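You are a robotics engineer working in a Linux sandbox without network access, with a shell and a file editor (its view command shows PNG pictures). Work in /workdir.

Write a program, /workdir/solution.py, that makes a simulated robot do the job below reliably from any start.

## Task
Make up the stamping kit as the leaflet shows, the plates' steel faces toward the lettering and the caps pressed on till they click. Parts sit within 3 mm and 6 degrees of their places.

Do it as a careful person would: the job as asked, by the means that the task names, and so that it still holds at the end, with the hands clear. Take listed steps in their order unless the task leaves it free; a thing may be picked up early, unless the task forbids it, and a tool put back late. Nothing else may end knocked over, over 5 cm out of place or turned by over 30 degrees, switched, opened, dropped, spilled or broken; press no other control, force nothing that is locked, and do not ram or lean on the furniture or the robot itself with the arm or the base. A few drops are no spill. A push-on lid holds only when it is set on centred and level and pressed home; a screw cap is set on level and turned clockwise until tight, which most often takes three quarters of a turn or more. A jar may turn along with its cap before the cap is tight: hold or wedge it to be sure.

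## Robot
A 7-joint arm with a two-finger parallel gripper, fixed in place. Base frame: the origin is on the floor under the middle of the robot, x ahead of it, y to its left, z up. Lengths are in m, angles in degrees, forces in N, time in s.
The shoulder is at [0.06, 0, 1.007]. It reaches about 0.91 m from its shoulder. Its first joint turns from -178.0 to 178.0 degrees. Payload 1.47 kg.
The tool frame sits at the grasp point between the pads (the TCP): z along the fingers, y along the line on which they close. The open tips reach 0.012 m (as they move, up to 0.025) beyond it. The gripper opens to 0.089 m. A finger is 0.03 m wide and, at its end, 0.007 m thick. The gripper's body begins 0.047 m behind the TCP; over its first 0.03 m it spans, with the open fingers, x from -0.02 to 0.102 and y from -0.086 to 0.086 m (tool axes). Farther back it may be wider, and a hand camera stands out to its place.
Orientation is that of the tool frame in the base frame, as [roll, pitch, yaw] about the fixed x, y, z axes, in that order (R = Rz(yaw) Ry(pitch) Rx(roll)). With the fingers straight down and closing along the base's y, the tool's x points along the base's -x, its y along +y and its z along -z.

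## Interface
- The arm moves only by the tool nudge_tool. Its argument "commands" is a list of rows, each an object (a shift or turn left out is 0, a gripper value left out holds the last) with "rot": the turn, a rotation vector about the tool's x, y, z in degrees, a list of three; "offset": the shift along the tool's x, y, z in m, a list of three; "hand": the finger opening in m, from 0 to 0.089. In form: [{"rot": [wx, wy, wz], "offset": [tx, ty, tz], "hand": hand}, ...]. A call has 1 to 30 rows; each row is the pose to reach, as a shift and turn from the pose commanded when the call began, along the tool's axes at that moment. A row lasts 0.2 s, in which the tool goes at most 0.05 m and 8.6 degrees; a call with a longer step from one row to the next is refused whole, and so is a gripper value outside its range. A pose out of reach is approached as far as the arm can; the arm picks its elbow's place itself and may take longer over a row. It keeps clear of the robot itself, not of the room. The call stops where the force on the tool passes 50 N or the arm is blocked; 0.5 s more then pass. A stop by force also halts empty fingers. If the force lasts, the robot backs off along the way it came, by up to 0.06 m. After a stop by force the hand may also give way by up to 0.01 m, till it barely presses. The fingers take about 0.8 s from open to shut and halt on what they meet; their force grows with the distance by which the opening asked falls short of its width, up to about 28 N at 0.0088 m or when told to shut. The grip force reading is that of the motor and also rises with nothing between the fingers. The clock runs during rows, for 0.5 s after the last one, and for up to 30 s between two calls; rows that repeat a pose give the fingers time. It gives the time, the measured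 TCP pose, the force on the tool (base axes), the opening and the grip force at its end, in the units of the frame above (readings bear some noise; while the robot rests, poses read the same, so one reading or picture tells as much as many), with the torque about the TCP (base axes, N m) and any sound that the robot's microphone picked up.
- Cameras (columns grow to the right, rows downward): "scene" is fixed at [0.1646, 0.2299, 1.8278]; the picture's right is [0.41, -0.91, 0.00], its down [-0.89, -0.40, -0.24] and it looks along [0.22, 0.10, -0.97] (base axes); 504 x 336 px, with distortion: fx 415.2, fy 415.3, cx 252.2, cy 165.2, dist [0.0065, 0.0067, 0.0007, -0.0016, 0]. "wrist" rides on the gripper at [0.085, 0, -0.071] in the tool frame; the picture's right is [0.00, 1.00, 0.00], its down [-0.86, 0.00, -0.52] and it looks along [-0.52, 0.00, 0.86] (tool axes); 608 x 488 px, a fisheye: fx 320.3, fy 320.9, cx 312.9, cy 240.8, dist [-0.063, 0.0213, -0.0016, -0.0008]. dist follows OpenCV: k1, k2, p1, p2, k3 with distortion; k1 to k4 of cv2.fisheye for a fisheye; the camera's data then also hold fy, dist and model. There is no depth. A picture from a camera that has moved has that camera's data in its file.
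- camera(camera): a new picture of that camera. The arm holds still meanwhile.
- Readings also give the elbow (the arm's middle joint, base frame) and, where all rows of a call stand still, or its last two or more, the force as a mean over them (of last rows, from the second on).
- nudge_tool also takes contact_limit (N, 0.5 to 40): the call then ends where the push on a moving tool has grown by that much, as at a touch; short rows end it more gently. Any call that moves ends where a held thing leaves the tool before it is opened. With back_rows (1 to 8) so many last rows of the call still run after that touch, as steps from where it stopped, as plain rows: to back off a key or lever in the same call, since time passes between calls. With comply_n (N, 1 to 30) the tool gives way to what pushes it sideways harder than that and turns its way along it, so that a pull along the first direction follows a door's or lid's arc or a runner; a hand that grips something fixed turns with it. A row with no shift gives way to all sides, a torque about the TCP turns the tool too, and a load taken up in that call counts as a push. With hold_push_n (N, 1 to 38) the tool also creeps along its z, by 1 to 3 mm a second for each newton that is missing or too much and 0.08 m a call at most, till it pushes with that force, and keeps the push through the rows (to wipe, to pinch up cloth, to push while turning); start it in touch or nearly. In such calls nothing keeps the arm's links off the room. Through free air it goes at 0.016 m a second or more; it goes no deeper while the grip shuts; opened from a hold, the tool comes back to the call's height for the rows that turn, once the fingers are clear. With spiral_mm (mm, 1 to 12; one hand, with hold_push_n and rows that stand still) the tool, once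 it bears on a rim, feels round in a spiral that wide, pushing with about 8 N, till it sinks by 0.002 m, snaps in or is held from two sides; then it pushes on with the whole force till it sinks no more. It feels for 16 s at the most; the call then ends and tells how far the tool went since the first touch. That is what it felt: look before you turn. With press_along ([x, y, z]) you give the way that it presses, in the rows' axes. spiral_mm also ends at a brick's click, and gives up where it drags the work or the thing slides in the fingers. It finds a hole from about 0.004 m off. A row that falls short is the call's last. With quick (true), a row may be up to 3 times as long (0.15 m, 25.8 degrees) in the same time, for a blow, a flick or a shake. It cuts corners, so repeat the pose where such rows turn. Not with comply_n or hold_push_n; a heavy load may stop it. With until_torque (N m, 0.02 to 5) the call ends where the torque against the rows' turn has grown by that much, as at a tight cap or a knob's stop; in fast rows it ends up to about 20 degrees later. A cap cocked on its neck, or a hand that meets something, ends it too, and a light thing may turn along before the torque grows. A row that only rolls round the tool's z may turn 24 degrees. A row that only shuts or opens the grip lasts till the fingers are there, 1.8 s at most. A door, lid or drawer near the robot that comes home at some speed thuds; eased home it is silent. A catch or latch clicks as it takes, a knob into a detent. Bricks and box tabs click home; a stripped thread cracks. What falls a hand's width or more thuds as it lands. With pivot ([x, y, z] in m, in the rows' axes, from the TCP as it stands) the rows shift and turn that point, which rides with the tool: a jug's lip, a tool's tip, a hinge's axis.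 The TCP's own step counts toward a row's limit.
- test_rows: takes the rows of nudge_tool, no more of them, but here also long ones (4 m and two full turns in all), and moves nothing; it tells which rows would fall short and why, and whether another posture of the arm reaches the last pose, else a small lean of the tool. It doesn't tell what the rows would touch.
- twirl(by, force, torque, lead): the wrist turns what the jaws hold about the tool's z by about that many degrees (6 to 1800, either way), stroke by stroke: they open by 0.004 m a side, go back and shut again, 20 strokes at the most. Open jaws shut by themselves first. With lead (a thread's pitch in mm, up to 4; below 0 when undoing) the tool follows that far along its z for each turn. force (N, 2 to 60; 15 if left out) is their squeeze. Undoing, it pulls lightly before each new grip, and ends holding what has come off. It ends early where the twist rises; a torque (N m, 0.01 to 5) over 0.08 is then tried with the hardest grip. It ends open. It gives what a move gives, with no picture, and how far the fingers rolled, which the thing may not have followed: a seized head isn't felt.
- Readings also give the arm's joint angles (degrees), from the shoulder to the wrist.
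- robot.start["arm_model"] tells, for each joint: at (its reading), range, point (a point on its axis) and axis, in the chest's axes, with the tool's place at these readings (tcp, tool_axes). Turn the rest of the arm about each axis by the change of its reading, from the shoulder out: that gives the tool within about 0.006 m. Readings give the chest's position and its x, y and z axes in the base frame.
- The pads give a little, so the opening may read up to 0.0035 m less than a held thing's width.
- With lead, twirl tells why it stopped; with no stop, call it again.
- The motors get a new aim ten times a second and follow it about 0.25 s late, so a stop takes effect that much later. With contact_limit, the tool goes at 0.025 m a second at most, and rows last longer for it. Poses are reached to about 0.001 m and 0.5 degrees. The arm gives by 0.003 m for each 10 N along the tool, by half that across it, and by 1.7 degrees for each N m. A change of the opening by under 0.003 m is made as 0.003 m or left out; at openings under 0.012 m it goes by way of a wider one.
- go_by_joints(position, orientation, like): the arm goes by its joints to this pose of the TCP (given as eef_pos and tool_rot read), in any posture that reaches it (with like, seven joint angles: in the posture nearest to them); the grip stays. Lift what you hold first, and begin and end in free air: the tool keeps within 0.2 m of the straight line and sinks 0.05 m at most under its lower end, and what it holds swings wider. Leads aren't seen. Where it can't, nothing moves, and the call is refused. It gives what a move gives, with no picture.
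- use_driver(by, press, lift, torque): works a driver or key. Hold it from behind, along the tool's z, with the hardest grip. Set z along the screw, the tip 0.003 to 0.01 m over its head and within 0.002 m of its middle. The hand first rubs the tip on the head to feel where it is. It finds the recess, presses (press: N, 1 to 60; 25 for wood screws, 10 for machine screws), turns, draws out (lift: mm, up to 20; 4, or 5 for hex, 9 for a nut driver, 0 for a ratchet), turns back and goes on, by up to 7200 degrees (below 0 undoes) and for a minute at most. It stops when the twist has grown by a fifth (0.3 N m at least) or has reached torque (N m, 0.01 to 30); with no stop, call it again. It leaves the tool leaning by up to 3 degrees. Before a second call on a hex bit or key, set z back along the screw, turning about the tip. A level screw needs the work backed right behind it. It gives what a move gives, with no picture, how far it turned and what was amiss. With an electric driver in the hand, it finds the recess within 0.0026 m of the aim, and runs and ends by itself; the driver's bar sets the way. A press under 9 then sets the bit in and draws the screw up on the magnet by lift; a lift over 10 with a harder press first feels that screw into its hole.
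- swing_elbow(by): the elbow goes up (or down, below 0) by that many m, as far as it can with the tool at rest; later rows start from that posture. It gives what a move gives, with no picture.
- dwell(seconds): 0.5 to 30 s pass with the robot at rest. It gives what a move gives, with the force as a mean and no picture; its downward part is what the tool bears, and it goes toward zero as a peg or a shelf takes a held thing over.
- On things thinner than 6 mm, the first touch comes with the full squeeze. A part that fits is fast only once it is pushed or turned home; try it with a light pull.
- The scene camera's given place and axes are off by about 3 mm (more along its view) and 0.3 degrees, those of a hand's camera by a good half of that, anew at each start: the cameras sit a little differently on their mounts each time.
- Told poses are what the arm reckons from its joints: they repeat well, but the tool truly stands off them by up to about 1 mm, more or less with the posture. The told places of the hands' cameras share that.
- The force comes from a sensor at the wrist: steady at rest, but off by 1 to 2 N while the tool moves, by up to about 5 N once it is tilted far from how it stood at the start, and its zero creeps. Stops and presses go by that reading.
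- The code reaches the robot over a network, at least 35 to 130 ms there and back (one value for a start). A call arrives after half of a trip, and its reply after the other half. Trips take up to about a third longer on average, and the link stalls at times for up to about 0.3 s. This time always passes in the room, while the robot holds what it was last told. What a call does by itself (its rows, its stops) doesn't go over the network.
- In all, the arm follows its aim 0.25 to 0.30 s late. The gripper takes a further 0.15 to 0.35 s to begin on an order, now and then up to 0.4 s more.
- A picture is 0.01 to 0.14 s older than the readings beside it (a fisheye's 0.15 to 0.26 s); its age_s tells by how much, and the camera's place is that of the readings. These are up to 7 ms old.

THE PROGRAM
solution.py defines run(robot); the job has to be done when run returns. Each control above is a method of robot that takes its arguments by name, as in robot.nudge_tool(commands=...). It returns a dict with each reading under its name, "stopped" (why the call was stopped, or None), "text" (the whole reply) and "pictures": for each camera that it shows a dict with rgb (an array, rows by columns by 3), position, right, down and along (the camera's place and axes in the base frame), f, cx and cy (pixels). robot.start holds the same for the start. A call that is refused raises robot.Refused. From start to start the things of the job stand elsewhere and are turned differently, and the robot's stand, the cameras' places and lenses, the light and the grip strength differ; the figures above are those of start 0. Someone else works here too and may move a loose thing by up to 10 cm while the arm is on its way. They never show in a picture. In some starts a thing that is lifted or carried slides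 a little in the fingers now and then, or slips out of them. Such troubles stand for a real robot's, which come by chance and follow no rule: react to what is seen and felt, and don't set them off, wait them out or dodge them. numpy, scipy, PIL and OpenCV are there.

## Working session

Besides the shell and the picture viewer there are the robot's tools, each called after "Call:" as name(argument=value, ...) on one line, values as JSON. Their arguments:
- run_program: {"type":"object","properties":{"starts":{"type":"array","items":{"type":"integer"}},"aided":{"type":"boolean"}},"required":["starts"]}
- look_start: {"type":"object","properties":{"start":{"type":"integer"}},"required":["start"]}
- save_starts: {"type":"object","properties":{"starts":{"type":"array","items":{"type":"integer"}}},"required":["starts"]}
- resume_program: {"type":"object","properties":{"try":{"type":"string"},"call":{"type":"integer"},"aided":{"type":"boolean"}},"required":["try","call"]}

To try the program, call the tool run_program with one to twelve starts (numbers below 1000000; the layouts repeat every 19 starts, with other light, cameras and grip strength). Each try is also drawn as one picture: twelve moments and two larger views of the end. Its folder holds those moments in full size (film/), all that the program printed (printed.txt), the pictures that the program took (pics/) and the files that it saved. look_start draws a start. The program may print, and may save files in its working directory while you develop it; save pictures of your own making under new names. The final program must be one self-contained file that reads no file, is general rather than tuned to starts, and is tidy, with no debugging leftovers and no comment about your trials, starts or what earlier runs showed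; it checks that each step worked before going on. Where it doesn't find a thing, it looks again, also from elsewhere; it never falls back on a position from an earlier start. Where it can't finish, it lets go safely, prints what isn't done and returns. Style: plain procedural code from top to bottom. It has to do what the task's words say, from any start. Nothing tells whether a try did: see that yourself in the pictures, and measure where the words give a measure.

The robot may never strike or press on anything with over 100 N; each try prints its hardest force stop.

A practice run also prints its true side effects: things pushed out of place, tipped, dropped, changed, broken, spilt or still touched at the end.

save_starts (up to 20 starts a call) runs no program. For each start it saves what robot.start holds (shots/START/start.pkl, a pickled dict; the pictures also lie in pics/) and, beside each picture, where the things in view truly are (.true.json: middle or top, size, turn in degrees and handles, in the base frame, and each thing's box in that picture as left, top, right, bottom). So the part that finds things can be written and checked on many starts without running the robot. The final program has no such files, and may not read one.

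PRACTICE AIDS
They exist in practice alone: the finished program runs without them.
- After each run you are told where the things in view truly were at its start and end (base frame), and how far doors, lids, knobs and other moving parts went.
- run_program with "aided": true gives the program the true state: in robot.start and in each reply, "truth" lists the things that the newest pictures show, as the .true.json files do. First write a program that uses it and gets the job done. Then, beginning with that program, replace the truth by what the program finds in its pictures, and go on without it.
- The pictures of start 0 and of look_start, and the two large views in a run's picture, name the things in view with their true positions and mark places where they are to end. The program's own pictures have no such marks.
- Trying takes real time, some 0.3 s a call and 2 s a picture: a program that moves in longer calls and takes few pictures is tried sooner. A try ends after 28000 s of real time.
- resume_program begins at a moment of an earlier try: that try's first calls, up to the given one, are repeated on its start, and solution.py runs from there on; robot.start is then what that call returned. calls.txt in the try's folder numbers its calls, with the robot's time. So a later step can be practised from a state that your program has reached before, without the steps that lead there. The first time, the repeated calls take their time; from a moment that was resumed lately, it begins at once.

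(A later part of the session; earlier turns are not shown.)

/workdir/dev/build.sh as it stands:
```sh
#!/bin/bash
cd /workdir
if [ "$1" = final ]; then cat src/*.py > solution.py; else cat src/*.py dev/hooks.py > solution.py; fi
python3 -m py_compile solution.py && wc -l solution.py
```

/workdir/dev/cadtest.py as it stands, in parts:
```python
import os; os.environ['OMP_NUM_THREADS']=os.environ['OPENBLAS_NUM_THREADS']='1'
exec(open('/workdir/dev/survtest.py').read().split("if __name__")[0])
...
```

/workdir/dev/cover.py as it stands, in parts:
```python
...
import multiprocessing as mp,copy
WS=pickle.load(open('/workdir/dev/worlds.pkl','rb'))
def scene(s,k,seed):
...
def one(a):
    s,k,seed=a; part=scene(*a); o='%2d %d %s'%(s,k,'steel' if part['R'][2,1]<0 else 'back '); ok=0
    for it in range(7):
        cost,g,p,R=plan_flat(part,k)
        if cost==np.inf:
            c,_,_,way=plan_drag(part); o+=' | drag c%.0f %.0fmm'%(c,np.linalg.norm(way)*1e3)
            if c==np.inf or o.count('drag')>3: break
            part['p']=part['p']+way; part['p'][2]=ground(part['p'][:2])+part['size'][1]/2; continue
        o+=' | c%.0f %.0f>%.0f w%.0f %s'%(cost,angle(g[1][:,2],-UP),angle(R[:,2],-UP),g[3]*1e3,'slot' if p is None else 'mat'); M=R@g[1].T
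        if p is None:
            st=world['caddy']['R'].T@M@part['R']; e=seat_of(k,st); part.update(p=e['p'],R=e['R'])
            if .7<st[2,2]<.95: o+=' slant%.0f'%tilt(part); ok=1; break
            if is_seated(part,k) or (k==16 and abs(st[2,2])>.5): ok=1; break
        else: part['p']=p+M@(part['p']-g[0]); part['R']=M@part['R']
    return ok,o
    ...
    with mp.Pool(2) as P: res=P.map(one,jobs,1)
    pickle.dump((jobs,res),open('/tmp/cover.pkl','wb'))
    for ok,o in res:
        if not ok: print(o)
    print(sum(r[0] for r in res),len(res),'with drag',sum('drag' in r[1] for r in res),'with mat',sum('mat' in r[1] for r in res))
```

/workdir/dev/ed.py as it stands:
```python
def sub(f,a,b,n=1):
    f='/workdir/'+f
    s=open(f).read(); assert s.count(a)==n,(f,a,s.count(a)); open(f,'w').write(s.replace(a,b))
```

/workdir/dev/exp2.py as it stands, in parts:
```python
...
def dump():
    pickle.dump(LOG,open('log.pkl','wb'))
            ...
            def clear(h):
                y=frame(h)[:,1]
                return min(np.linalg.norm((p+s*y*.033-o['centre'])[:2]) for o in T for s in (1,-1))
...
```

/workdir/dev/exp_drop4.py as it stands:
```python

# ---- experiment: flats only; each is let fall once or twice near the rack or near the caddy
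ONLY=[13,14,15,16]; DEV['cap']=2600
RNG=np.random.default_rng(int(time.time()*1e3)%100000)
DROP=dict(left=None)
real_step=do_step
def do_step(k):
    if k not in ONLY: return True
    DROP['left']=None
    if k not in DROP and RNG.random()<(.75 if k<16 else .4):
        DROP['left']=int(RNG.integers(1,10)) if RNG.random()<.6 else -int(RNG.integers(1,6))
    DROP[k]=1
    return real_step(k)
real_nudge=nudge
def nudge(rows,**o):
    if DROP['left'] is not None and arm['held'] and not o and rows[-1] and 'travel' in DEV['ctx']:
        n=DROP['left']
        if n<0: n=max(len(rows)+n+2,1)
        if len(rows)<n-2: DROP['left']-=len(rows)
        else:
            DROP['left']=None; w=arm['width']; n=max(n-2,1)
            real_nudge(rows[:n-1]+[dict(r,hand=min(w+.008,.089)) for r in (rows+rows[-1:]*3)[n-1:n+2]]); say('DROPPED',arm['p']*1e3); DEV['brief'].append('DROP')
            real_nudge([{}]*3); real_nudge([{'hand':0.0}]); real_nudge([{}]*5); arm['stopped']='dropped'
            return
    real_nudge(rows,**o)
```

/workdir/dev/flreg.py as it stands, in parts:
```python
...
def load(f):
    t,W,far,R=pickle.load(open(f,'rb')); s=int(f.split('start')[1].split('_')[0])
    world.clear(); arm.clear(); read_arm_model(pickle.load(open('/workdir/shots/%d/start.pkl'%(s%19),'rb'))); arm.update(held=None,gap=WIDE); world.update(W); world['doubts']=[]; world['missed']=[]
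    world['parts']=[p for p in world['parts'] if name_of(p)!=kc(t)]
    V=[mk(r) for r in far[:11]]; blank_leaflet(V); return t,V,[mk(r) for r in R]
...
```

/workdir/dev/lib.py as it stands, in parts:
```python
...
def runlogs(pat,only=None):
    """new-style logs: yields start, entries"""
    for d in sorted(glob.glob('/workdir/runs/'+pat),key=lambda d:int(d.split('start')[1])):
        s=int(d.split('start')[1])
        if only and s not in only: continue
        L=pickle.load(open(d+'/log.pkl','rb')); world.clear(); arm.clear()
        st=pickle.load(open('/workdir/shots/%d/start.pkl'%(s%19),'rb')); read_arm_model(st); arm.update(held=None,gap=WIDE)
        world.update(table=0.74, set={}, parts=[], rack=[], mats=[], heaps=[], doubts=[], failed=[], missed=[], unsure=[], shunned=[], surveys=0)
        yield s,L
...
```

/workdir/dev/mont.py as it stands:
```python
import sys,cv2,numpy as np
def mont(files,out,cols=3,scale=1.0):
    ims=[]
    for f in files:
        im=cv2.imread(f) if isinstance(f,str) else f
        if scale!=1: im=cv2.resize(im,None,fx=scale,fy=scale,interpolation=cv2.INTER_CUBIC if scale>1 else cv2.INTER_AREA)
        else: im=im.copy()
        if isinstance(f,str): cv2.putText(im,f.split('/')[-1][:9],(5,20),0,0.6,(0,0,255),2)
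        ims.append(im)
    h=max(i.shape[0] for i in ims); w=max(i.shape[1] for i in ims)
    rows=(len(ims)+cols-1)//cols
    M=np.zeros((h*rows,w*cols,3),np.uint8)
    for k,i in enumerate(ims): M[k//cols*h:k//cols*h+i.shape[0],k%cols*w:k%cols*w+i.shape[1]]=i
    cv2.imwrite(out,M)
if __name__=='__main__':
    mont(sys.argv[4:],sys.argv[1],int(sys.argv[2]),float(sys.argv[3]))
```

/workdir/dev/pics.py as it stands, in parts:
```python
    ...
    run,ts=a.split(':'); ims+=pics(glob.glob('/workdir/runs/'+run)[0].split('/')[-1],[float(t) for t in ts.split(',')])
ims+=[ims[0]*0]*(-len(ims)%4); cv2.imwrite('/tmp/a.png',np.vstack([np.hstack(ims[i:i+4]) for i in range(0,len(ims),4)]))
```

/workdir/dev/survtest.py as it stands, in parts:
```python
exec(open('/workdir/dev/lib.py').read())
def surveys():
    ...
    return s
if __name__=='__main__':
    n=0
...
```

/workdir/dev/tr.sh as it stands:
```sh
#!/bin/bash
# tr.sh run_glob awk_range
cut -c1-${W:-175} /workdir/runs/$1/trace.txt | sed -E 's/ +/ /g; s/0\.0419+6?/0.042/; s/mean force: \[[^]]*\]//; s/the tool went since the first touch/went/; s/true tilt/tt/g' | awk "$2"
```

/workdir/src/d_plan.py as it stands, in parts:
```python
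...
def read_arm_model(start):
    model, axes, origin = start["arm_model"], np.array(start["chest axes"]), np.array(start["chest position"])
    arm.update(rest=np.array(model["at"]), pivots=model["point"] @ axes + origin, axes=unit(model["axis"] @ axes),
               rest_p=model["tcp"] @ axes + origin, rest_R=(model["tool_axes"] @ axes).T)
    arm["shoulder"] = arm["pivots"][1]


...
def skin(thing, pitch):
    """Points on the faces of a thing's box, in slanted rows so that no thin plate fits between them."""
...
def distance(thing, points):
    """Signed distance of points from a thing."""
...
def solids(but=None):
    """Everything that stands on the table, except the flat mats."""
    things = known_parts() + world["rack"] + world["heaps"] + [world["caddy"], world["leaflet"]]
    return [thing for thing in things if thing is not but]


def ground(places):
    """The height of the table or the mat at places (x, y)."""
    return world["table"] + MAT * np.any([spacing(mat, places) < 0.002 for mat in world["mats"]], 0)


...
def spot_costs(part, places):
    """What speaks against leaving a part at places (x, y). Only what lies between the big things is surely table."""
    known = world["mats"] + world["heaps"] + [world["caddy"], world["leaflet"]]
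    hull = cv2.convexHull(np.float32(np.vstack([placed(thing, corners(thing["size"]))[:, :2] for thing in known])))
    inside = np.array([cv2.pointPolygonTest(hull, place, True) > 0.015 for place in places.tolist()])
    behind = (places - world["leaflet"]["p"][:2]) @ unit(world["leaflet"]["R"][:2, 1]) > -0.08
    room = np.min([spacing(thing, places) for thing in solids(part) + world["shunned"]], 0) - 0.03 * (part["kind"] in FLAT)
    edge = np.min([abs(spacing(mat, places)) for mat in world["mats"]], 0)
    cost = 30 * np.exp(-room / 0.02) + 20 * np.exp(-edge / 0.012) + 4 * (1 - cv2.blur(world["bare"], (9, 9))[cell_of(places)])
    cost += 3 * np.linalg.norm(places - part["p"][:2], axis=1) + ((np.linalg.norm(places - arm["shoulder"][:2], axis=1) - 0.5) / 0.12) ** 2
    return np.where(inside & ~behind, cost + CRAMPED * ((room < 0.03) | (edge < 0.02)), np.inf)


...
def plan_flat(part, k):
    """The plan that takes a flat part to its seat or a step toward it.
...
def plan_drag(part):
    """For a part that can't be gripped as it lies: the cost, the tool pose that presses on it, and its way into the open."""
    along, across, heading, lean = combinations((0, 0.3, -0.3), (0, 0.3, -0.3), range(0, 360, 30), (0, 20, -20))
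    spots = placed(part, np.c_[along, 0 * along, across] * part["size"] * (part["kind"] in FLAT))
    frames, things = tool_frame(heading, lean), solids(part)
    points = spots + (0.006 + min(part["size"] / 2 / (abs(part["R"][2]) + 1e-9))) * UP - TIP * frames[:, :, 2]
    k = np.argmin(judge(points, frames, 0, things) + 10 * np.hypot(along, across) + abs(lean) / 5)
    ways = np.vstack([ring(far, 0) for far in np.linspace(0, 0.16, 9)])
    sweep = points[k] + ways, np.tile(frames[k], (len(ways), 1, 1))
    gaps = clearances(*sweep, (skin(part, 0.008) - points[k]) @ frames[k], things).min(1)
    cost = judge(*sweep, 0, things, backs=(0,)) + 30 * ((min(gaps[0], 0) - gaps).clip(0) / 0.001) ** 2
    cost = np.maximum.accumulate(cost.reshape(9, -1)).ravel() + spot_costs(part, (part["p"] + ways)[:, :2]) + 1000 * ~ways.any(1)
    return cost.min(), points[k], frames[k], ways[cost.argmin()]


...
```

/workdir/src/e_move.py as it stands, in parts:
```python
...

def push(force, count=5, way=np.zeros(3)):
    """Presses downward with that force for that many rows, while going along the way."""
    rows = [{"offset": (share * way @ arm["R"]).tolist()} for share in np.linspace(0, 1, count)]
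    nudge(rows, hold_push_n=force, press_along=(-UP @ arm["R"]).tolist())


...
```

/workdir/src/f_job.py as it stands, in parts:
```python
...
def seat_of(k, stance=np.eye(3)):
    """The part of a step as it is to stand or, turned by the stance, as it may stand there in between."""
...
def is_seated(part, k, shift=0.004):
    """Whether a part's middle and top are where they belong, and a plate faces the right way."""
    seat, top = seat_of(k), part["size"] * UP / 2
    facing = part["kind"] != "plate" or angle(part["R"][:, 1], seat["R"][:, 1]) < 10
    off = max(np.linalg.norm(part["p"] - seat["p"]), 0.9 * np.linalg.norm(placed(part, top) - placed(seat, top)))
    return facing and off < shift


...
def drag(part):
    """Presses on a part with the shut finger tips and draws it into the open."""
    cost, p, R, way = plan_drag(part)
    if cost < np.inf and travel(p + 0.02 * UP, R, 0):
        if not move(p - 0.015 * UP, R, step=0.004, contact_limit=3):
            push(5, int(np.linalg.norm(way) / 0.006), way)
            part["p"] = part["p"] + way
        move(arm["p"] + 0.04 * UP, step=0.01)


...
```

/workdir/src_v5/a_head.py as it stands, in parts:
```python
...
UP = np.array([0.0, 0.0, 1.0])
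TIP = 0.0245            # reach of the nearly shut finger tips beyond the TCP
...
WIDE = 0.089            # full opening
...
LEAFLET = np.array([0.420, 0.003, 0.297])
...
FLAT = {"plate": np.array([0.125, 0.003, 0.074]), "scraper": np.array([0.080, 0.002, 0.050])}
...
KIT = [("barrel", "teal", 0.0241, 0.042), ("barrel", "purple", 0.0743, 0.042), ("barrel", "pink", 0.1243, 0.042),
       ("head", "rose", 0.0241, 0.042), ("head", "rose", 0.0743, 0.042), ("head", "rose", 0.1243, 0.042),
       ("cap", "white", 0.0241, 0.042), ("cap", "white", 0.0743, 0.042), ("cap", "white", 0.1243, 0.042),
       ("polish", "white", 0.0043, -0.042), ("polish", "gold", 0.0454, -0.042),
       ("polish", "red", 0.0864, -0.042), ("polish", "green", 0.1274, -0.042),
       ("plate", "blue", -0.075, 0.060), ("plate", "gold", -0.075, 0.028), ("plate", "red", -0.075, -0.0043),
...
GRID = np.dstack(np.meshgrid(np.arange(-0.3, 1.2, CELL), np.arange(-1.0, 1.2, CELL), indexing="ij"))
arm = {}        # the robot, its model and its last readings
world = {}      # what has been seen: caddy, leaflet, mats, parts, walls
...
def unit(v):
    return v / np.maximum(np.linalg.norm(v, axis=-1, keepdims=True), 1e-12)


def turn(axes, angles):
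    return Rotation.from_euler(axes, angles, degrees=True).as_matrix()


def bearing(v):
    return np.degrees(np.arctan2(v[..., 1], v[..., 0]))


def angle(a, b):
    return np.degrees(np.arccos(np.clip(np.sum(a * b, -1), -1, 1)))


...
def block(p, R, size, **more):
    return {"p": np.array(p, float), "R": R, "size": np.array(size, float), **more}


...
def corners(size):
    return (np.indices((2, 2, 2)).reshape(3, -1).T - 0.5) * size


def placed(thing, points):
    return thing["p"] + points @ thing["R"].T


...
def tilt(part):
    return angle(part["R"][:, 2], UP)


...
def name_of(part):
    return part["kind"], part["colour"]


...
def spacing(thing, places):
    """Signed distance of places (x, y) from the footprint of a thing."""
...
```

```bash
cd /workdir; cat > dev/cover2.py <<'E'
import os; os.environ['OMP_NUM_THREADS']=os.environ['OPENBLAS_NUM_THREADS']='1'
exec(open('/workdir/dev/lib.py').read())
cv2.setNumThreads(1)
import multiprocessing as mp,copy
WS=pickle.load(open('/workdir/dev/worlds.pkl','rb'))
def base(s,k):
    world.clear(); arm.clear(); read_arm_model(pickle.load(open('/workdir/shots/%d/start.pkl'%s,'rb'))); arm.update(held=None,gap=WIDE); world.update(copy.deepcopy(WS[s]),failed=[])
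    world['parts']=[p for p in world['parts'] if p['kind'] in FLAT and [x[:2] for x in KIT].index(name_of(p))>=k]
    for j in range(k): world['set'][j]=seat_of(j)
    return [p for p in world['parts'] if name_of(p)==KIT[k][:2]][0]
def rest(part):
    """lay the part level on what is under its middle; False if that doesn't work"""
    S=skin(part,.008)[:,:2]; c=part['p'][:2]
    tops=[(ground(c),)]+[(t['p'][2]+t['size'][2]/2,) for t in world['rack']+[world['caddy']] if spacing(t,c)<-.003]
    part['p'][2]=max(max(tops)[0],ground(S).max())+part['size'][1]/2+1e-4
    return min(distance(t,skin(part,.006)).min() for t in solids(part))>-0.0005
def scene(s,k,seed):
    part=base(s,k); rng=np.random.default_rng(seed); a,b=part['p'].copy(),seat_of(k)['p']; ya,yb=bearing(part['R'][:,0]),bearing(seat_of(k)['R'][:,0])
    while True:
        u=np.clip(rng.uniform(-.3,1.3),0,1); yaw=ya+u*((yb-ya+180)%360-180)+rng.normal()*10; R=turn('z',yaw); side=rng.choice([1,-1])
        part['p']=a+(b-a)*u+rng.normal(size=3)*.02+side*R[:,1]*rng.uniform(.03,.09); part['R']=turn('xz',[-90*side,yaw])
        if rest(part): return part
def play(part,k):
    o='[%.2f %.2f %.0f]'%(*part['p'][:2],(part['p'][2]-world['table'])*1e3); ok=0
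    for it in range(9):
        cost,g,p,R=plan_flat(part,k)
        if cost==np.inf:
            c,_,_,way=plan_drag(part,*[k]*(plan_drag.__code__.co_argcount-1)); o+=' | drag c%.0f %.0fmm'%(c,np.linalg.norm(way)*1e3)
            if c==np.inf or o.count('drag')>4: break
            world['shunned'].append(block(part['p'],np.eye(3),[0.001]*3)) if SHUN else 0
            part['p']=part['p']+way; rest(part); continue
        o+=' | c%.0f %.0f>%.0f w%.0f %s'%(cost,angle(g[1][:,2],-UP),angle(R[:,2],-UP),g[3]*1e3,'slot' if p is None else 'mat'); M=R@g[1].T
        if p is None:
            st=world['caddy']['R'].T@M@part['R']; e=seat_of(k,st); part.update(p=e['p'],R=e['R'])
            if .7<st[2,2]<.95: o+=' slant%.0f'%tilt(part); ok=1; break
            if is_seated(part,k) or (k==16 and abs(st[2,2])>.5): ok=1; break
        else: part['p']=p+M@(part['p']-g[0]); part['R']=M@part['R']
    return ok,o
SHUN=0
def one(a):
    ok,o=play(scene(*a),a[1]); return ok,'%s '%(a,)+o
if __name__=='__main__':
    if sys.argv[1]=='two':
        for s,k,p,x,yaw in ((7,16,[.465,-.053,0],90,-91),(14,15,[.262,.538,0],90,-45),(14,15,[.349,.661,0],90,-45)):
            part=base(s,k); part.update(p=np.array(p),R=turn('xz',[x,yaw])); print(rest(part),play(part,k),flush=True)
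    else:
        jobs=[(s,k,s*100+k+1000*n) for s in sorted(WS) for k in eval(sys.argv[1]) for n in eval(sys.argv[2])]
        if len(sys.argv)>3: J,Rs=pickle.load(open(sys.argv[3],'rb')); jobs=[j for j,r in zip(J,Rs) if 'drag' in r[1] or not r[0]]
        with mp.Pool(2) as P: res=P.map(one,jobs,1)
        pickle.dump((jobs,res),open('/tmp/cover.pkl','wb'))
        for ok,o in res:
            if not ok: print(o)
        print(sum(r[0] for r in res),len(res),'with drag',sum('drag' in r[1] for r in res),'with mat',sum('mat' in r[1] for r in res))
E
python3 dev/cover2.py two; time timeout 540 python3 dev/cover2.py '(13,14,15,16)' '(0,)'; cp /tmp/cover.pkl dev/cover_a.pkl
```

```text
True (1, '[0.47 -0.05 31] | c131 0>0 w80 mat | c84 58>32 w50 slot | c24 45>45 w2 slot')
False (1, '[0.26 0.54 24] | c74 20>70 w74 slot | c14 70>20 w3 slot')
True (1, '[0.35 0.66 2] | c103 0>0 w74 mat | c60 45>45 w74 slot | c14 70>20 w3 slot')
(2, 14, 214) [0.40 0.67 2] | drag c620 40mm | drag c140 20mm | drag c140 20mm | drag c147 20mm | drag c138 20mm
(6, 15, 615) [0.63 0.03 2] | drag cinf 0mm
(7, 13, 713) [0.62 -0.04 2] | drag c186 20mm | drag c149 20mm | drag c150 20mm | drag c148 20mm | drag c150 20mm
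(8, 13, 813) [0.59 0.09 2] | drag cinf 0mm
(17, 14, 1714) [0.47 0.66 2] | drag c125 20mm | drag c123 20mm | drag c123 20mm | drag c122 20mm | drag c123 20mm
67 72 with drag 11 with mat 18
real	6m52.188s
user	13m17.088s
sys	0m4.279s
```

```bash
cd /workdir; cat > dev/showc.py <<'E'
exec(open('/workdir/dev/cover2.py').read().split("if __name__")[0])
ims=[]
for a in eval(sys.argv[1]):
    part=scene(*a); d=plan_drag(part,*[a[1]]*(plan_drag.__code__.co_argcount-1))
    im=np.full((400,400,3),255,np.uint8); px=lambda P:np.int32(200+(P[...,:2]-part['p'][:2])[...,::-1]*-500)
    G=GRID[::3,::3].reshape(-1,2); G=G[np.linalg.norm(G-part['p'][:2],axis=1)<.4]; c=spot_costs(part,G)
    for g,x in zip(G,c): cv2.circle(im,tuple(px(g).tolist()),2,(200,255,200) if x<100 else (200,230,255) if x<np.inf else (235,235,235),-1)
    for t,c in [(m,(220,150,170)) for m in world['mats']]+[(t,(90,90,90)) for t in solids(part)]+[(part,(0,0,255)),(dict(part,p=part['p']+d[3]),(0,160,0))]:
        cv2.polylines(im,[cv2.convexHull(px(placed(t,corners(t['size']))))],True,c,1)
    cv2.circle(im,tuple(px(d[1]+TIP*d[2][:,2]).tolist()),4,(0,0,0),-1); cv2.putText(im,str(a),(5,15),0,.5,(0,0,0),1); ims.append(im)
ims+=[ims[0]*0]*(-len(ims)%3); cv2.imwrite('/tmp/a.png',np.vstack([np.hstack(ims[i:i+3]) for i in range(0,len(ims),3)]))
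E
python3 dev/showc.py '[(2,14,214),(6,15,615),(7,13,713),(8,13,813),(17,14,1714)]'
```

```text
(no output)
```

View /tmp/a.png

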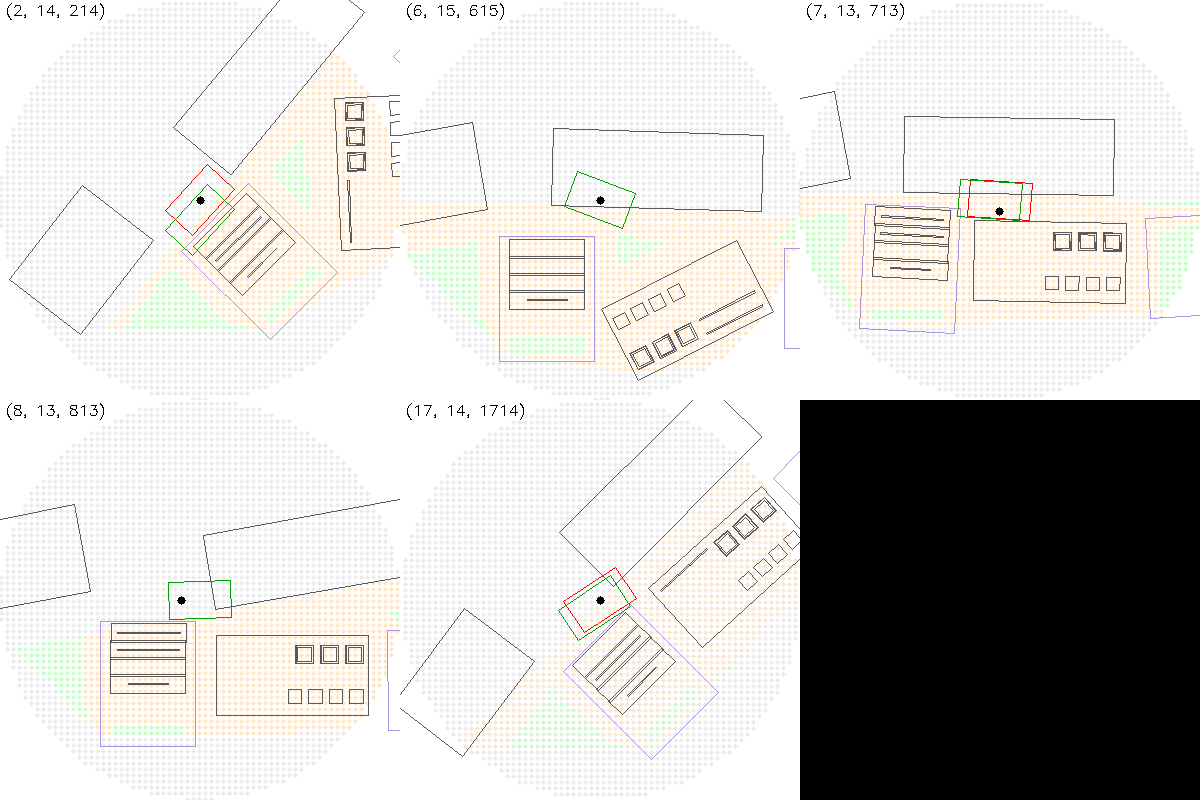

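```bash
cd /workdir; python3 - <<'E'
exec(open('/workdir/dev/ed.py').read())
sub('src/d_plan.py','''    behind = (places - world["leaflet"]["p"][:2]) @ unit(world["leaflet"]["R"][:2, 1]) > -0.08
''','''    sideways, backward = ((places - world["leaflet"]["p"][:2]) @ turn("z", bearing(world["leaflet"]["R"][:, 0]))[:2, :2]).T
    behind = (backward > -0.08) & (abs(sideways) < LEAFLET[0] / 2 + 0.02)
''')
sub('src/d_plan.py',''' + spot_costs(part, (part["p"] + ways)[:, :2]) + 1000 * ~ways.any(1)''',''' + spot_costs(part, (part["p"] + ways)[:, :2])''')
sub('src/d_plan.py','''np.linspace(0, 0.16, 9)])''','''np.linspace(0, 0.22, 12)])''')
sub('src/d_plan.py','''cost.reshape(9, -1)''','''cost.reshape(12, -1)''')
sub('src/f_job.py','''    cost, p, R, way = plan_drag(part)
    if cost < np.inf and''','''    world["shunned"].append(block(part["p"], np.eye(3), [0.04] * 3))
    cost, p, R, way = plan_drag(part)
    if cost < np.inf and way.any() and''')
sub('src/f_job.py','''            push(5, int(np.linalg.norm(way) / 0.006), way)''','''            push(5, min(int(np.linalg.norm(way) / 0.006), 30), way)''')
sub('src/e_move.py','''def push(force, count=5,''','''def push(force, count,''')
sub('dev/cover2.py','''            c,_,_,way=plan_drag''','''            world['shunned'].append(block(part['p'],np.eye(3),[0.04]*3))
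            c,_,_,way=plan_drag''')
sub('dev/cover2.py','''        if rest(part): return part''','''        if rest(part) and spacing(world['leaflet'],skin(part,.008)[:,:2]).min()>0: return part''')
sub('dev/exp_drop4.py','''real_nudge(rows[:n-1]+[dict(r,hand=min(w+.008,.089)) for r in (rows+rows[-1:]*3)[n-1:n+2]]);''','''n=min(n,27); real_nudge(rows[:n-1]+[dict(r,hand=min(w+.008,.089)) for r in (rows+rows[-1:]*3)[n-1:n+2]]);''')
E
time timeout 570 python3 dev/cover2.py '(13,14,15,16)' '(0,)' dev/cover_a.pkl; python3 -c "
import pickle
for ok,o in pickle.load(open('/tmp/cover.pkl','rb'))[1]: print(ok,o)"
```

```text
(2, 14, 214) [0.40 0.67 2] | drag c208 40mm | drag c155 60mm | drag c167 40mm | drag c228 40mm | drag c245 20mm
10 11 with drag 4 with mat 1
0 (2, 14, 214) [0.40 0.67 2] | drag c208 40mm | drag c155 60mm | drag c167 40mm | drag c228 40mm | drag c245 20mm
1 (6, 15, 615) [0.51 -0.01 10] | c70 20>70 w74 slot | c21 45>45 w3 slot
1 (7, 13, 713) [0.57 -0.01 32] | c75 45>45 w74 slot | c14 70>20 w3 slot
1 (7, 15, 715) [0.58 0.11 24] | c84 45>45 w74 slot | c15 70>20 w3 slot
1 (8, 13, 813) [0.44 -0.01 32] | c70 32>58 w74 slot | c13 70>20 w3 slot
1 (10, 14, 1014) [0.49 0.44 32] | c94 20>70 w74 slot | c41 45>45 w3 slot
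1 (11, 13, 1113) [0.42 0.13 10] | drag c12 120mm | c99 45>45 w74 slot | c58 10>40 w3 slot slant40
1 (13, 13, 1313) [0.44 -0.10 32] | c68 45>45 w74 slot | c13 70>20 w3 slot
1 (14, 13, 1413) [0.44 0.49 2] | drag c115 80mm | c131 20>20 w74 mat | c60 58>32 w74 slot | c12 70>20 w3 slot
1 (17, 13, 1713) [0.33 0.58 24] | drag c19 120mm | c64 32>58 w74 slot | c13 70>20 w3 slot
1 (17, 14, 1714) [0.45 0.44 32] | c74 32>58 w74 slot | c18 45>45 w3 slot
real	1m10.122s
user	2m13.141s
sys	0m0.723s
```

```bash
cd /workdir; (nice python3 dev/cover2.py '(13,14,15,16)' '(1,2)' > /tmp/cover2.txt 2>&1; cp /tmp/cover.pkl dev/cover_b.pkl) > /dev/null 2>&1 &
cd /workdir; dev/build.sh; sed 's/^ONLY=.*/DEV["cap"]=3600/; s/    if k not in ONLY: return True/    if k<13: return real_step(k)/' dev/exp_drop4.py > dev/exp_drop5.py; cat dev/exp_drop5.py >> solution.py; python3 -m py_compile solution.py
```

```text
1776 solution.py
```

Call:
run_program(starts=[190,192,196,200,202,207], aided=true)

```text
start 190: the program ran to its end; ended at 1611 s after 904 calls; force stops 0; side effects: none; picture: runs/029_start190/film.png
truly, at the start (base frame, m): stamping caddy middle [0.467, 0.304, 0.755], turned 50.0 degrees; teal stamper barrel middle [0.741, 0.191, 0.768], turned -139.0 degrees; silicone head middle [0.607, 0.159, 0.761], turned -131.0 degrees; purple stamper barrel middle [0.765, 0.143, 0.768], turned -45.0 degrees; silicone head middle [0.61, 0.029, 0.753], turned -41.0 degrees; pink stamper barrel middle [0.68, 0.228, 0.768], turned -45.0 degrees; silicone head middle [0.677, 0.055, 0.761], turned -45.0 degrees; white mini polish middle [0.432, 0.477, 0.754], turned -140.0 degrees; gold mini polish middle [0.201, 0.709, 0.754], turned 59.0 degrees; red mini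 polish middle [0.259, 0.486, 0.777], turned -20.0 degrees; green mini polish middle [0.199, 0.501, 0.777], turned -45.0 degrees; blue backed plate middle [0.298, 0.567, 0.785], turned -45.0 degrees; yellow backed plate middle [0.346, 0.615, 0.785], turned -45.0 degrees; red backed plate middle [0.322, 0.591, 0.785], turned -45.0 degrees; plain scraper middle [0.274, 0.543, 0.773], turned -45.0 degrees; stamper cap middle [0.575, 0.086, 0.759], turned 32.0 degrees
truly, at the end (base frame, m): stamping caddy middle [0.467, 0.304, 0.755], turned 50.0 degrees; teal stamper barrel middle [0.452, 0.349, 0.774], turned -42.0 degrees; purple stamper barrel middle [0.484, 0.388, 0.774], turned -19.0 degrees; pink stamper barrel middle [0.516, 0.425, 0.774], turned -29.0 degrees; white mini polish middle [0.502, 0.28, 0.783], turned 151.0 degrees; gold mini polish middle [0.529, 0.311, 0.783], turned 17.0 degrees; red mini polish middle [0.555, 0.343, 0.783], turned -3.0 degrees; green mini polish middle [0.581, 0.373, 0.783], turned -69.0 degrees; blue backed plate middle [0.374, 0.286, 0.791], turned 50.0 degrees; yellow backed plate middle [0.398, 0.265, 0.791], turned 50.0 degrees; red backed plate middle [0.422, 0.243, 0.791], turned 50.0 degrees; plain scraper middle [0.444, 0.204, 0.779], turned 50.0 degrees; stamper cap middle [0.516, 0.425, 0.8], turned 68.0 degrees; stamper cap middle [0.452, 0.349, 0.8], turned 37.0 degrees; stamper cap middle [0.484, 0.388, 0.8], turned -8.0 degrees
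The kit is made up.
S17 |0 p |5 stage |8 stage |9 stage stage |10 stage |15 DROP notravel noinsert S17 edge(t91,c70) refused swing notravel nopick edge(t91,c71) refused swing notravel nopick edge(t90,c76) p noconfirm face(t90,c24) noconfirm |16
VERDICT ok worst 1.8
cpu 160 real 1640 sim 1611 calls 904 pics 151

start 192: the program ran to its end; ended at 1554 s after 846 calls; force stops 0; side effects: none; picture: runs/029_start192/film.png
truly, at the start (base frame, m): stamping caddy middle [0.453, 0.312, 0.755], turned 2.0 degrees; teal stamper barrel middle [0.723, 0.185, 0.768], turned -45.0 degrees; silicone head middle [0.593, 0.14, 0.761], turned -45.0 degrees; purple stamper barrel middle [0.827, 0.101, 0.757], turned 44.0 degrees; silicone head middle [0.605, 0.081, 0.761], turned 78.0 degrees; pink stamper barrel middle [0.666, 0.235, 0.768], turned 128.0 degrees; silicone head middle [0.677, 0.055, 0.761], turned -45.0 degrees; white mini polish middle [0.307, 0.458, 0.777], turned -133.0 degrees; gold mini polish middle [0.16, 0.407, 0.753], turned 132.0 degrees; red mini polish middle [0.412, 0.468, 0.753], turned 41.0 degrees; green mini polish middle [0.199, 0.501, 0.777], turned -45.0 degrees; blue backed plate middle [0.298, 0.567, 0.785], turned -45.0 degrees; yellow backed plate middle [0.346, 0.615, 0.785], turned -45.0 degrees; red backed plate middle [0.322, 0.591, 0.785], turned -45.0 degrees; plain scraper middle [0.274, 0.543, 0.773], turned -45.0 degrees; stamper cap middle [0.623, 0.186, 0.762], turned -124.0 degrees
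truly, at the end (base frame, m): stamping caddy middle [0.453, 0.312, 0.755], turned 3.0 degrees; teal stamper barrel middle [0.476, 0.355, 0.774], turned -5.0 degrees; purple stamper barrel middle [0.526, 0.358, 0.774], turned 91.0 degrees; pink stamper barrel middle [0.576, 0.359, 0.774], turned 107.0 degrees; white mini polish middle [0.459, 0.27, 0.783], turned -163.0 degrees; gold mini polish middle [0.501, 0.272, 0.783], turned 36.0 degrees; red mini polish middle [0.542, 0.274, 0.783], turned 143.0 degrees; green mini polish middle [0.582, 0.276, 0.783], turned -114.0 degrees; blue backed plate middle [0.377, 0.369, 0.791], turned 2.0 degrees; yellow backed plate middle [0.377, 0.336, 0.791], turned 3.0 degrees; red backed plate middle [0.38, 0.305, 0.791], turned 2.0 degrees; plain scraper middle [0.366, 0.262, 0.779], turned 2.0 degrees; stamper cap middle [0.576, 0.359, 0.8], turned -85.0 degrees; stamper cap middle [0.526, 0.358, 0.8], turned -99.0 degrees; stamper cap middle [0.476, 0.355, 0.8], turned -36.0 degrees
The kit is made up.
S17 |0 p |1 stage stage |7 p |10 NOPLAN noexam S17 stage p |11 stage |13 DROP notravel noinsert S17 pp |16 REDO |14
VERDICT ok worst 2.3
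cpu 173 real 1577 sim 1554 calls 846 pics 150

start 196: the program ran to its end; ended at 1524 s after 879 calls; force stops 0; side effects: none; picture: runs/029_start196/film.png
truly, at the start (base frame, m): stamping caddy middle [0.407, -0.14, 0.755], turned 117.0 degrees; teal stamper barrel middle [0.512, -0.424, 0.768], turned -94.0 degrees; silicone head middle [0.301, -0.386, 0.754], turned -81.0 degrees; purple stamper barrel middle [0.51, -0.479, 0.768], turned 97.0 degrees; silicone head middle [0.368, -0.43, 0.761], turned -90.0 degrees; pink stamper barrel middle [0.492, -0.37, 0.768], turned -90.0 degrees; silicone head middle [0.375, -0.496, 0.761], turned -128.0 degrees; white mini polish middle [0.322, 0.087, 0.777], turned -111.0 degrees; gold mini polish middle [0.249, 0.221, 0.754], turned -88.0 degrees; red mini polish middle [0.39, 0.081, 0.777], turned 11.0 degrees; green mini polish middle [0.345, 0.163, 0.777], turned -90.0 degrees; blue backed plate middle [0.462, 0.14, 0.785], turned -90.0 degrees; yellow backed plate middle [0.53, 0.14, 0.785], turned -90.0 degrees; red backed plate middle [0.496, 0.14, 0.785], turned -90.0 degrees; plain scraper middle [0.428, 0.14, 0.773], turned -90.0 degrees; stamper cap middle [0.432, -0.359, 0.762], turned 77.0 degrees
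truly, at the end (base frame, m): stamping caddy middle [0.407, -0.14, 0.755], turned 117.0 degrees; teal stamper barrel middle [0.358, -0.138, 0.774], turned -39.0 degrees; purple stamper barrel middle [0.336, -0.093, 0.774], turned 82.0 degrees; pink stamper barrel middle [0.313, -0.05, 0.774], turned -115.0 degrees; white mini polish middle [0.442, -0.118, 0.783], turned -137.0 degrees; gold mini polish middle [0.424, -0.08, 0.783], turned 177.0 degrees; red mini polish middle [0.405, -0.044, 0.783], turned -64.0 degrees; green mini polish middle [0.386, -0.008, 0.783], turned 173.0 degrees; blue backed plate middle [0.389, -0.234, 0.791], turned 117.0 degrees; yellow backed plate middle [0.416, -0.218, 0.791], turned 117.0 degrees; red backed plate middle [0.445, -0.204, 0.791], turned 117.0 degrees; plain scraper middle [0.489, -0.198, 0.779], turned 117.0 degrees; stamper cap middle [0.313, -0.05, 0.8], turned 61.0 degrees; stamper cap middle [0.358, -0.138, 0.8], turned -75.0 degrees; stamper cap middle [0.336, -0.093, 0.8], turned -96.0 degrees; stamping kit leaflet middle [0.709, -0.082, 0.873], turned -92.0 degrees
The kit is made up.
S17 |2 p |5 stage |10 stage |13 DROP notravel noinsert S17 face(t29,c5) noconfirm |14 DROP notravel noinsert S17 face(t32,c34) p noconfirm |15 STOP(5: the hel) nopick S17 p |16 pp REDO |14
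VERDICT ok worst 1.7
cpu 175 real 1620 sim 1524 calls 879 pics 162

start 200: the program ran to its end; ended at 2800 s after 1394 calls; force stops 0; side effects: none; picture: runs/029_start200/film.png
truly, at the start (base frame, m): stamping caddy middle [0.464, 0.334, 0.755], turned -135.0 degrees; teal stamper barrel middle [0.757, 0.163, 0.768], turned 128.0 degrees; silicone head middle [0.612, 0.117, 0.761], turned 177.0 degrees; purple stamper barrel middle [0.836, 0.099, 0.768], turned 82.0 degrees; silicone head middle [0.647, 0.069, 0.761], turned 85.0 degrees; pink stamper barrel middle [0.716, 0.192, 0.768], turned -45.0 degrees; silicone head middle [0.713, 0.02, 0.761], turned -45.0 degrees; white mini polish middle [0.267, 0.433, 0.777], turned -45.0 degrees; gold mini polish middle [0.217, 0.527, 0.777], turned -53.0 degrees; red mini polish middle [0.331, 0.341, 0.766], turned 70.0 degrees; green mini polish middle [0.235, 0.465, 0.777], turned -45.0 degrees; blue backed plate middle [0.334, 0.532, 0.785], turned -45.0 degrees; yellow backed plate middle [0.382, 0.58, 0.785], turned -45.0 degrees; red backed plate middle [0.358, 0.556, 0.785], turned -45.0 degrees; plain scraper middle [0.31, 0.508, 0.773], turned -45.0 degrees; stamper cap middle [0.672, 0.148, 0.762], turned -45.0 degrees
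truly, at the end (base frame, m): stamping caddy middle [0.465, 0.334, 0.755], turned -135.0 degrees; teal stamper barrel middle [0.478, 0.288, 0.774], turned -160.0 degrees; white mini polish middle [0.432, 0.36, 0.783], turned -132.0 degrees; gold mini polish middle [0.403, 0.333, 0.783], turned -82.0 degrees; red mini polish middle [0.374, 0.303, 0.783], turned 31.0 degrees; green mini polish middle [0.346, 0.274, 0.783], turned -73.0 degrees; blue backed plate middle [0.56, 0.344, 0.791], turned -135.0 degrees; yellow backed plate middle [0.537, 0.366, 0.791], turned -135.0 degrees; red backed plate middle [0.515, 0.39, 0.791], turned -135.0 degrees; plain scraper middle [0.492, 0.535, 0.753], turned 135.0 degrees; stamper cap middle [0.407, 0.217, 0.8], turned -13.0 degrees; stamper cap middle [0.443, 0.252, 0.8], turned 28.0 degrees; stamper cap middle [0.478, 0.288, 0.8], turned 27.0 degrees; parts board middle [0.311, 0.509, 0.751], turned -45.0 degrees
Not done: orange scraper
S17 |1 stage |5 p |7 p |8 p |11 stage |14 DROP notravel noinsert S17 stage edge(t91,c83) noconfirm face(t90,c40) noconfirm |15 DROP notravel noinsert S17 NOPLAN NOPLAN DRAG edge(t84,c110) noconfirm face(t90,c68) SLANT noconfirm noexam S17 |16 DROP notravel noinsert S17 NOPLAN NOPLAN DRAG noexam S17 NOPLAN NOPLAN DRAG FAILED REDO |16 noexam S17 NOPLAN NOPLAN DRAG noexam S17 NOPLAN NOPLAN DRAG noexam S17 NOPLAN FAILED
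VERDICT ['16:[-71.2 -76.4 -26. ]/119/-90'] worst 107.7
cpu 338 real 2703 sim 2800 calls 1394 pics 280

start 202: the program ran to its end; ended at 2243 s after 1175 calls; force stops 0; side effects: none; picture: runs/029_start202/film.png
truly, at the start (base frame, m): stamping caddy middle [0.542, 0.182, 0.755], turned 141.0 degrees; teal stamper barrel middle [0.793, 0.044, 0.768], turned -45.0 degrees; silicone head middle [0.665, -0.098, 0.753], turned 141.0 degrees; purple stamper barrel middle [0.85, 0.017, 0.768], turned 118.0 degrees; silicone head middle [0.706, -0.044, 0.761], turned -45.0 degrees; pink stamper barrel middle [0.721, 0.066, 0.768], turned 22.0 degrees; silicone head middle [0.729, -0.114, 0.761], turned -40.0 degrees; white mini polish middle [0.296, 0.31, 0.777], turned 34.0 degrees; gold mini polish middle [0.217, 0.39, 0.777], turned -60.0 degrees; red mini polish middle [0.456, 0.334, 0.769], turned -19.0 degrees; green mini polish middle [0.278, 0.358, 0.777], turned -43.0 degrees; blue backed plate middle [0.375, 0.428, 0.785], turned -43.0 degrees; yellow backed plate middle [0.421, 0.478, 0.785], turned -43.0 degrees; red backed plate middle [0.398, 0.453, 0.785], turned -43.0 degrees; plain scraper middle [0.351, 0.403, 0.773], turned -43.0 degrees; stamper cap middle [0.754, -0.001, 0.762], turned 79.0 degrees
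truly, at the end (base frame, m): stamping caddy middle [0.542, 0.182, 0.755], turned 141.0 degrees; purple stamper barrel middle [0.459, 0.196, 0.774], turned 67.0 degrees; pink stamper barrel middle [0.419, 0.227, 0.774], turned -21.0 degrees; white mini polish middle [0.566, 0.218, 0.783], turned -55.0 degrees; gold mini polish middle [0.534, 0.242, 0.783], turned -162.0 degrees; red mini polish middle [0.503, 0.268, 0.783], turned 160.0 degrees; green mini polish middle [0.471, 0.295, 0.783], turned -145.0 degrees; blue backed plate middle [0.563, 0.089, 0.791], turned 141.0 degrees; yellow backed plate middle [0.583, 0.114, 0.791], turned 141.0 degrees; red backed plate middle [0.604, 0.138, 0.791], turned 141.0 degrees; plain scraper middle [0.642, 0.161, 0.779], turned 141.0 degrees; stamper cap middle [0.419, 0.227, 0.8], turned 37.0 degrees; stamper cap middle [0.498, 0.164, 0.8], turned -3.0 degrees; stamper cap middle [0.459, 0.196, 0.8], turned -37.0 degrees; parts board middle [0.353, 0.405, 0.751], turned -43.0 degrees
The kit is made up.
S17 |1 p |5 stage |7 p |9 p |11 stage |13 DROP notravel noinsert S17 edge(t91,c54) STOP(6: the hel) notravel noinsert S17 edge(t90,c59) pp noconfirm face(t90,c8) refused swing notravel nopick face(t90,c19) noconfirm |14 DROP notravel noinsert S17 NOPLAN NOPLAN DRAG stage STOP(2: the hel) notravel S17 edge(t89,c100) noconfirm face(t90,c36) refused swing notravel nopick face(t90,c41) noconfirm face(t90,c16) swing SLID[-14.   1.   2.] pp p noconfirm |16 p REDO |14
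VERDICT ok worst 2.0
cpu 273 real 2292 sim 2243 calls 1175 pics 211

start 207: the program ran to its end; ended at 2049 s after 1121 calls; force stops 0; side effects: none; picture: runs/029_start207/film.png
truly, at the start (base frame, m): stamping caddy middle [0.539, 0.399, 0.755], turned -48.0 degrees; teal stamper barrel middle [0.758, 0.221, 0.768], turned -45.0 degrees; silicone head middle [0.605, 0.197, 0.761], turned 26.0 degrees; purple stamper barrel middle [0.8, 0.178, 0.768], turned -45.0 degrees; silicone head middle [0.67, 0.107, 0.761], turned 31.0 degrees; pink stamper barrel middle [0.716, 0.263, 0.768], turned -45.0 degrees; silicone head middle [0.713, 0.091, 0.761], turned -45.0 degrees; white mini polish middle [0.366, 0.514, 0.777], turned -32.0 degrees; gold mini polish middle [0.169, 0.639, 0.753], turned -134.0 degrees; red mini polish middle [0.381, 0.42, 0.753], turned 40.0 degrees; green mini polish middle [0.235, 0.536, 0.777], turned -45.0 degrees; blue backed plate middle [0.334, 0.602, 0.785], turned -45.0 degrees; yellow backed plate middle [0.382, 0.651, 0.785], turned -45.0 degrees; red backed plate middle [0.358, 0.626, 0.785], turned -45.0 degrees; plain scraper middle [0.31, 0.578, 0.773], turned -45.0 degrees; stamper cap middle [0.672, 0.219, 0.762], turned -45.0 degrees
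truly, at the end (base frame, m): stamping caddy middle [0.539, 0.399, 0.755], turned -48.0 degrees; teal stamper barrel middle [0.587, 0.409, 0.774], turned 46.0 degrees; purple stamper barrel middle [0.62, 0.373, 0.774], turned -107.0 degrees; pink stamper barrel middle [0.654, 0.335, 0.774], turned -117.0 degrees; white mini polish middle [0.512, 0.368, 0.783], turned -92.0 degrees; gold mini polish middle [0.539, 0.337, 0.783], turned 74.0 degrees; red mini polish middle [0.567, 0.306, 0.783], turned -1.0 degrees; green mini polish middle [0.593, 0.277, 0.783], turned -164.0 degrees; blue backed plate middle [0.534, 0.495, 0.791], turned -48.0 degrees; yellow backed plate middle [0.51, 0.472, 0.791], turned -48.0 degrees; red backed plate middle [0.487, 0.451, 0.791], turned -48.0 degrees; plain scraper middle [0.445, 0.434, 0.779], turned 132.0 degrees; stamper cap middle [0.587, 0.409, 0.8], turned -101.0 degrees; stamper cap middle [0.62, 0.373, 0.8], turned -65.0 degrees; stamper cap middle [0.654, 0.335, 0.8], turned -105.0 degrees
The kit is made up.
S17 |6 nopick S17 |10 stage |11 stage stage |13 DROP notravel noinsert S17 |14 DROP notravel noinsert S17 edge(t35,c101) noconfirm face(t90,c15) noconfirm |15 DROP notravel noinsert S17 edge(t91,c95) p noconfirm face(t90,c13) noconfirm |16 DROP notravel noinsert S17 edge(t90,c55) noconfirm
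VERDICT ok worst 1.6
cpu 236 real 2069 sim 2049 calls 1121 pics 209
```

```bash
cd /workdir; cat /tmp/cover2.txt; W=140 dev/tr.sh 029_start200 '/step 16/,/final/' | grep -E "examine|drag|call|scraper \[" | cut -c1-120| head -40; grep -h -B2 -A2 REFUSED runs/029_start{190,202}/trace.txt | sed -E 's/ +/ /g' | cut -c1-230
```

```text
(2, 14, 2214) [0.40 0.65 10] | drag c138 60mm | drag c165 40mm | drag c159 40mm | drag c168 40mm | drag c225 60mm
(3, 16, 2316) [0.38 -0.11 31] | drag cinf 0mm
(12, 13, 2213) [0.49 0.05 2] | drag cinf 0mm
(17, 15, 3715) [0.43 0.70 2] | drag c140 60mm | drag c205 40mm | drag c202 40mm | drag c255 20mm | drag c259 60mm
140 144 with drag 14 with mat 32
1787.3 === step 16 ('scraper', 'orange') call 973
1800.6 examine True orange scraper [0.310 0.508 0.773] tilt 0 m 0.92 n 83 | err [-0.4 -0.2 0.3] tt 0 dyaw 0
1818.8 pick True gap 0.0019 orange scraper [0.309 0.508 0.814] tilt 0 m 0.92 n 83 | err [-0.6 0.1 -0.8] tt 0 dyaw 0
1887.2 orange scraper [0.495 0.537 0.745] tilt 91 m 0.64 n 255 | err [ 3.1 3.8 -9.9] tt 125 dyaw 179
1929.0 examine True orange scraper [0.492 0.534 0.754] tilt 58 m 0.69 n 163 | err [ 0.2 0.7 -0.6] tt 125 dyaw 179
1968.3 examine True orange scraper [0.492 0.533 0.756] tilt 54 m 0.69 n 191 | err [-0.3 0.4 0.5] tt 125 dyaw 180
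1968.3 drag 136 head 90 tilt 20 [-141.4 -141.4 0. ]
1985.3 call 1056 {'contact_limit': 3} z 0.7743 F [0.6, 0.3, 0.1] touch
2019.4 examine False orange scraper [0.350 0.392 0.756] tilt 54 m 0.69 n 191 | err [-141.7 -142.1 1.5] tt 123 dyaw 179
2085.1 orange scraper [0.495 0.538 0.744] tilt 91 m 0.66 n 255 | err [ 3.5 3.6 -9.6] tt 123 dyaw 179
2125.8 examine True orange scraper [0.492 0.535 0.754] tilt 59 m 0.77 n 169 | err [ 0.5 0.7 -0.2] tt 123 dyaw 180
2165.2 examine True orange scraper [0.492 0.535 0.754] tilt 58 m 0.79 n 169 | err [0.2 0.6 0.3] tt 123 dyaw 180
2165.2 drag 137 head 90 tilt 20 [-141.4 -141.4 0. ]
2181.6 call 1132 {'contact_limit': 3} z 0.7729 F [0.5, 0.7, 0.4] touch
2214.1 === step 13 ('plate', 'blue') call 1146
2233.2 examine True blue plate [0.562 0.342 0.792] tilt 6 m 0.86 n 193 | err [ 0.6 -0.1 0.7] tt 5 dyaw -0
2257.4 call 1171 {'contact_limit': 2.5} z 0.8472 F [0.4, 0.4, 1.8] touch
2268.9 call 1178 {'contact_limit': 2.5} z 0.8307 F [0.4, 0.3, 2.2] touch
2272.5 === step 16 ('scraper', 'orange') call 1182
2298.3 examine False orange scraper [0.351 0.393 0.754] tilt 58 m 0.79 n 169 | err [-141.3 -141.9 0.3] tt 120 dyaw 180
2361.3 orange scraper [0.495 0.537 0.747] tilt 96 m 0.66 n 261 | err [ 3.4 2.4 -7. ] tt 120 dyaw 179
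2403.4 examine True orange scraper [0.493 0.535 0.753] tilt 61 m 0.79 n 172 | err [ 0.7 -0.1 -1. ] tt 120 dyaw -180
2442.0 examine True orange scraper [0.493 0.535 0.753] tilt 61 m 0.80 n 161 | err [ 0.7 -0. -0.7] tt 120 dyaw -180
2442.0 drag 137 head 90 tilt 20 [-141.4 -141.4 0. ]
2458.3 call 1255 {'contact_limit': 3} z 0.7722 F [0.6, 0.0, 2.2] touch
2494.3 examine False orange scraper [0.351 0.394 0.753] tilt 61 m 0.80 n 161 | err [-140.7 -141.4 0.3] tt 120 dyaw 179
2555.8 orange scraper [0.495 0.538 0.748] tilt 97 m 0.62 n 259 | err [ 3.4 2.6 -5.4] tt 120 dyaw 178
2594.2 examine True orange scraper [0.493 0.535 0.753] tilt 62 m 0.79 n 171 | err [ 0.9 0.2 -0.4] tt 120 dyaw 179
2632.4 examine True orange scraper [0.493 0.535 0.753] tilt 61 m 0.80 n 159 | err [0.5 0.1 0.1] tt 120 dyaw 179
2632.4 drag 137 head 90 tilt 20 [-141.4 -141.4 0. ]
2648.8 call 1332 {'contact_limit': 3} z 0.7716 F [0.6, 0.3, 2.2] touch
2684.7 examine False orange scraper [0.351 0.394 0.753] tilt 61 m 0.80 n 159 | err [-140.9 -141.4 0.1] tt 119 dyaw 179
2749.2 orange scraper [0.495 0.538 0.747] tilt 97 m 0.66 n 257 | err [ 3.4 2.7 -6.1] tt 119 dyaw 178
2787.9 examine True orange scraper [0.493 0.535 0.753] tilt 63 m 0.79 n 173 | err [ 1. 0.2 -0.5] tt 119 dyaw 179
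1304.0 examine True red plate [0.349 0.617 0.764] tilt 91 m 0.73 n 312 | err [-0.1 -0.3 0.8] true tilt 90 dyaw -0
1304.0 plan 70.4 ('head -45 tilt 20', 'open 0.089 w 0.074', False, 'head -40 tilt 70')
1316.3 REFUSED go_by_joints it found no way there; nothing moved
1316.3 swing_to False
1316.3 travel failed [0.331, 0.636, 0.822] head -45 tilt 20 [0.327, 0.625, 0.847]
--
1336.2 examine True red plate [0.349 0.617 0.764] tilt 91 m 0.75 n 312 | err [-0. -0. 1.] true tilt 90 dyaw -0
1336.2 plan 71.3 ('head 135 tilt 20', 'open 0.089 w 0.074', False, 'head 140 tilt 70')
1345.0 REFUSED go_by_joints it found no way there; nothing moved
1345.0 swing_to False
1345.0 travel failed [0.331, 0.636, 0.822] head 135 tilt 20 [0.326, 0.624, 0.848]
--
1266.7 examine True blue plate [0.564 0.088 0.818] tilt 90 m 0.77 n 235 | err [0.1 0.4 1.6] true tilt 90 dyaw 113
1266.7 plan 8.0 ('head -39 tilt 58', 'open 0.018 w 0.003', False, 'head -39 tilt 32')
1284.2 REFUSED go_by_joints it found no way there; nothing moved
1284.2 swing_to False
1284.2 travel failed [0.618, 0.045, 0.852] head -39 tilt 58 [0.586, 0.042, 0.923]
--
1800.1 examine True gold plate [0.588 0.117 0.811] tilt 90 m 0.60 n 227 | err [ 0.7 0.5 -5. ] true tilt 90 dyaw 1
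1800.1 plan 35.7 ('head 135 tilt 45', 'open 0.012 w 0.003', False, 'head -39 tilt 45')
1818.7 REFUSED go_by_joints it found no way there; nothing moved
1818.7 swing_to False
1818.7 travel failed [0.648, 0.072, 0.857] head 135 tilt 45 [0.615, 0.068, 0.905]
```

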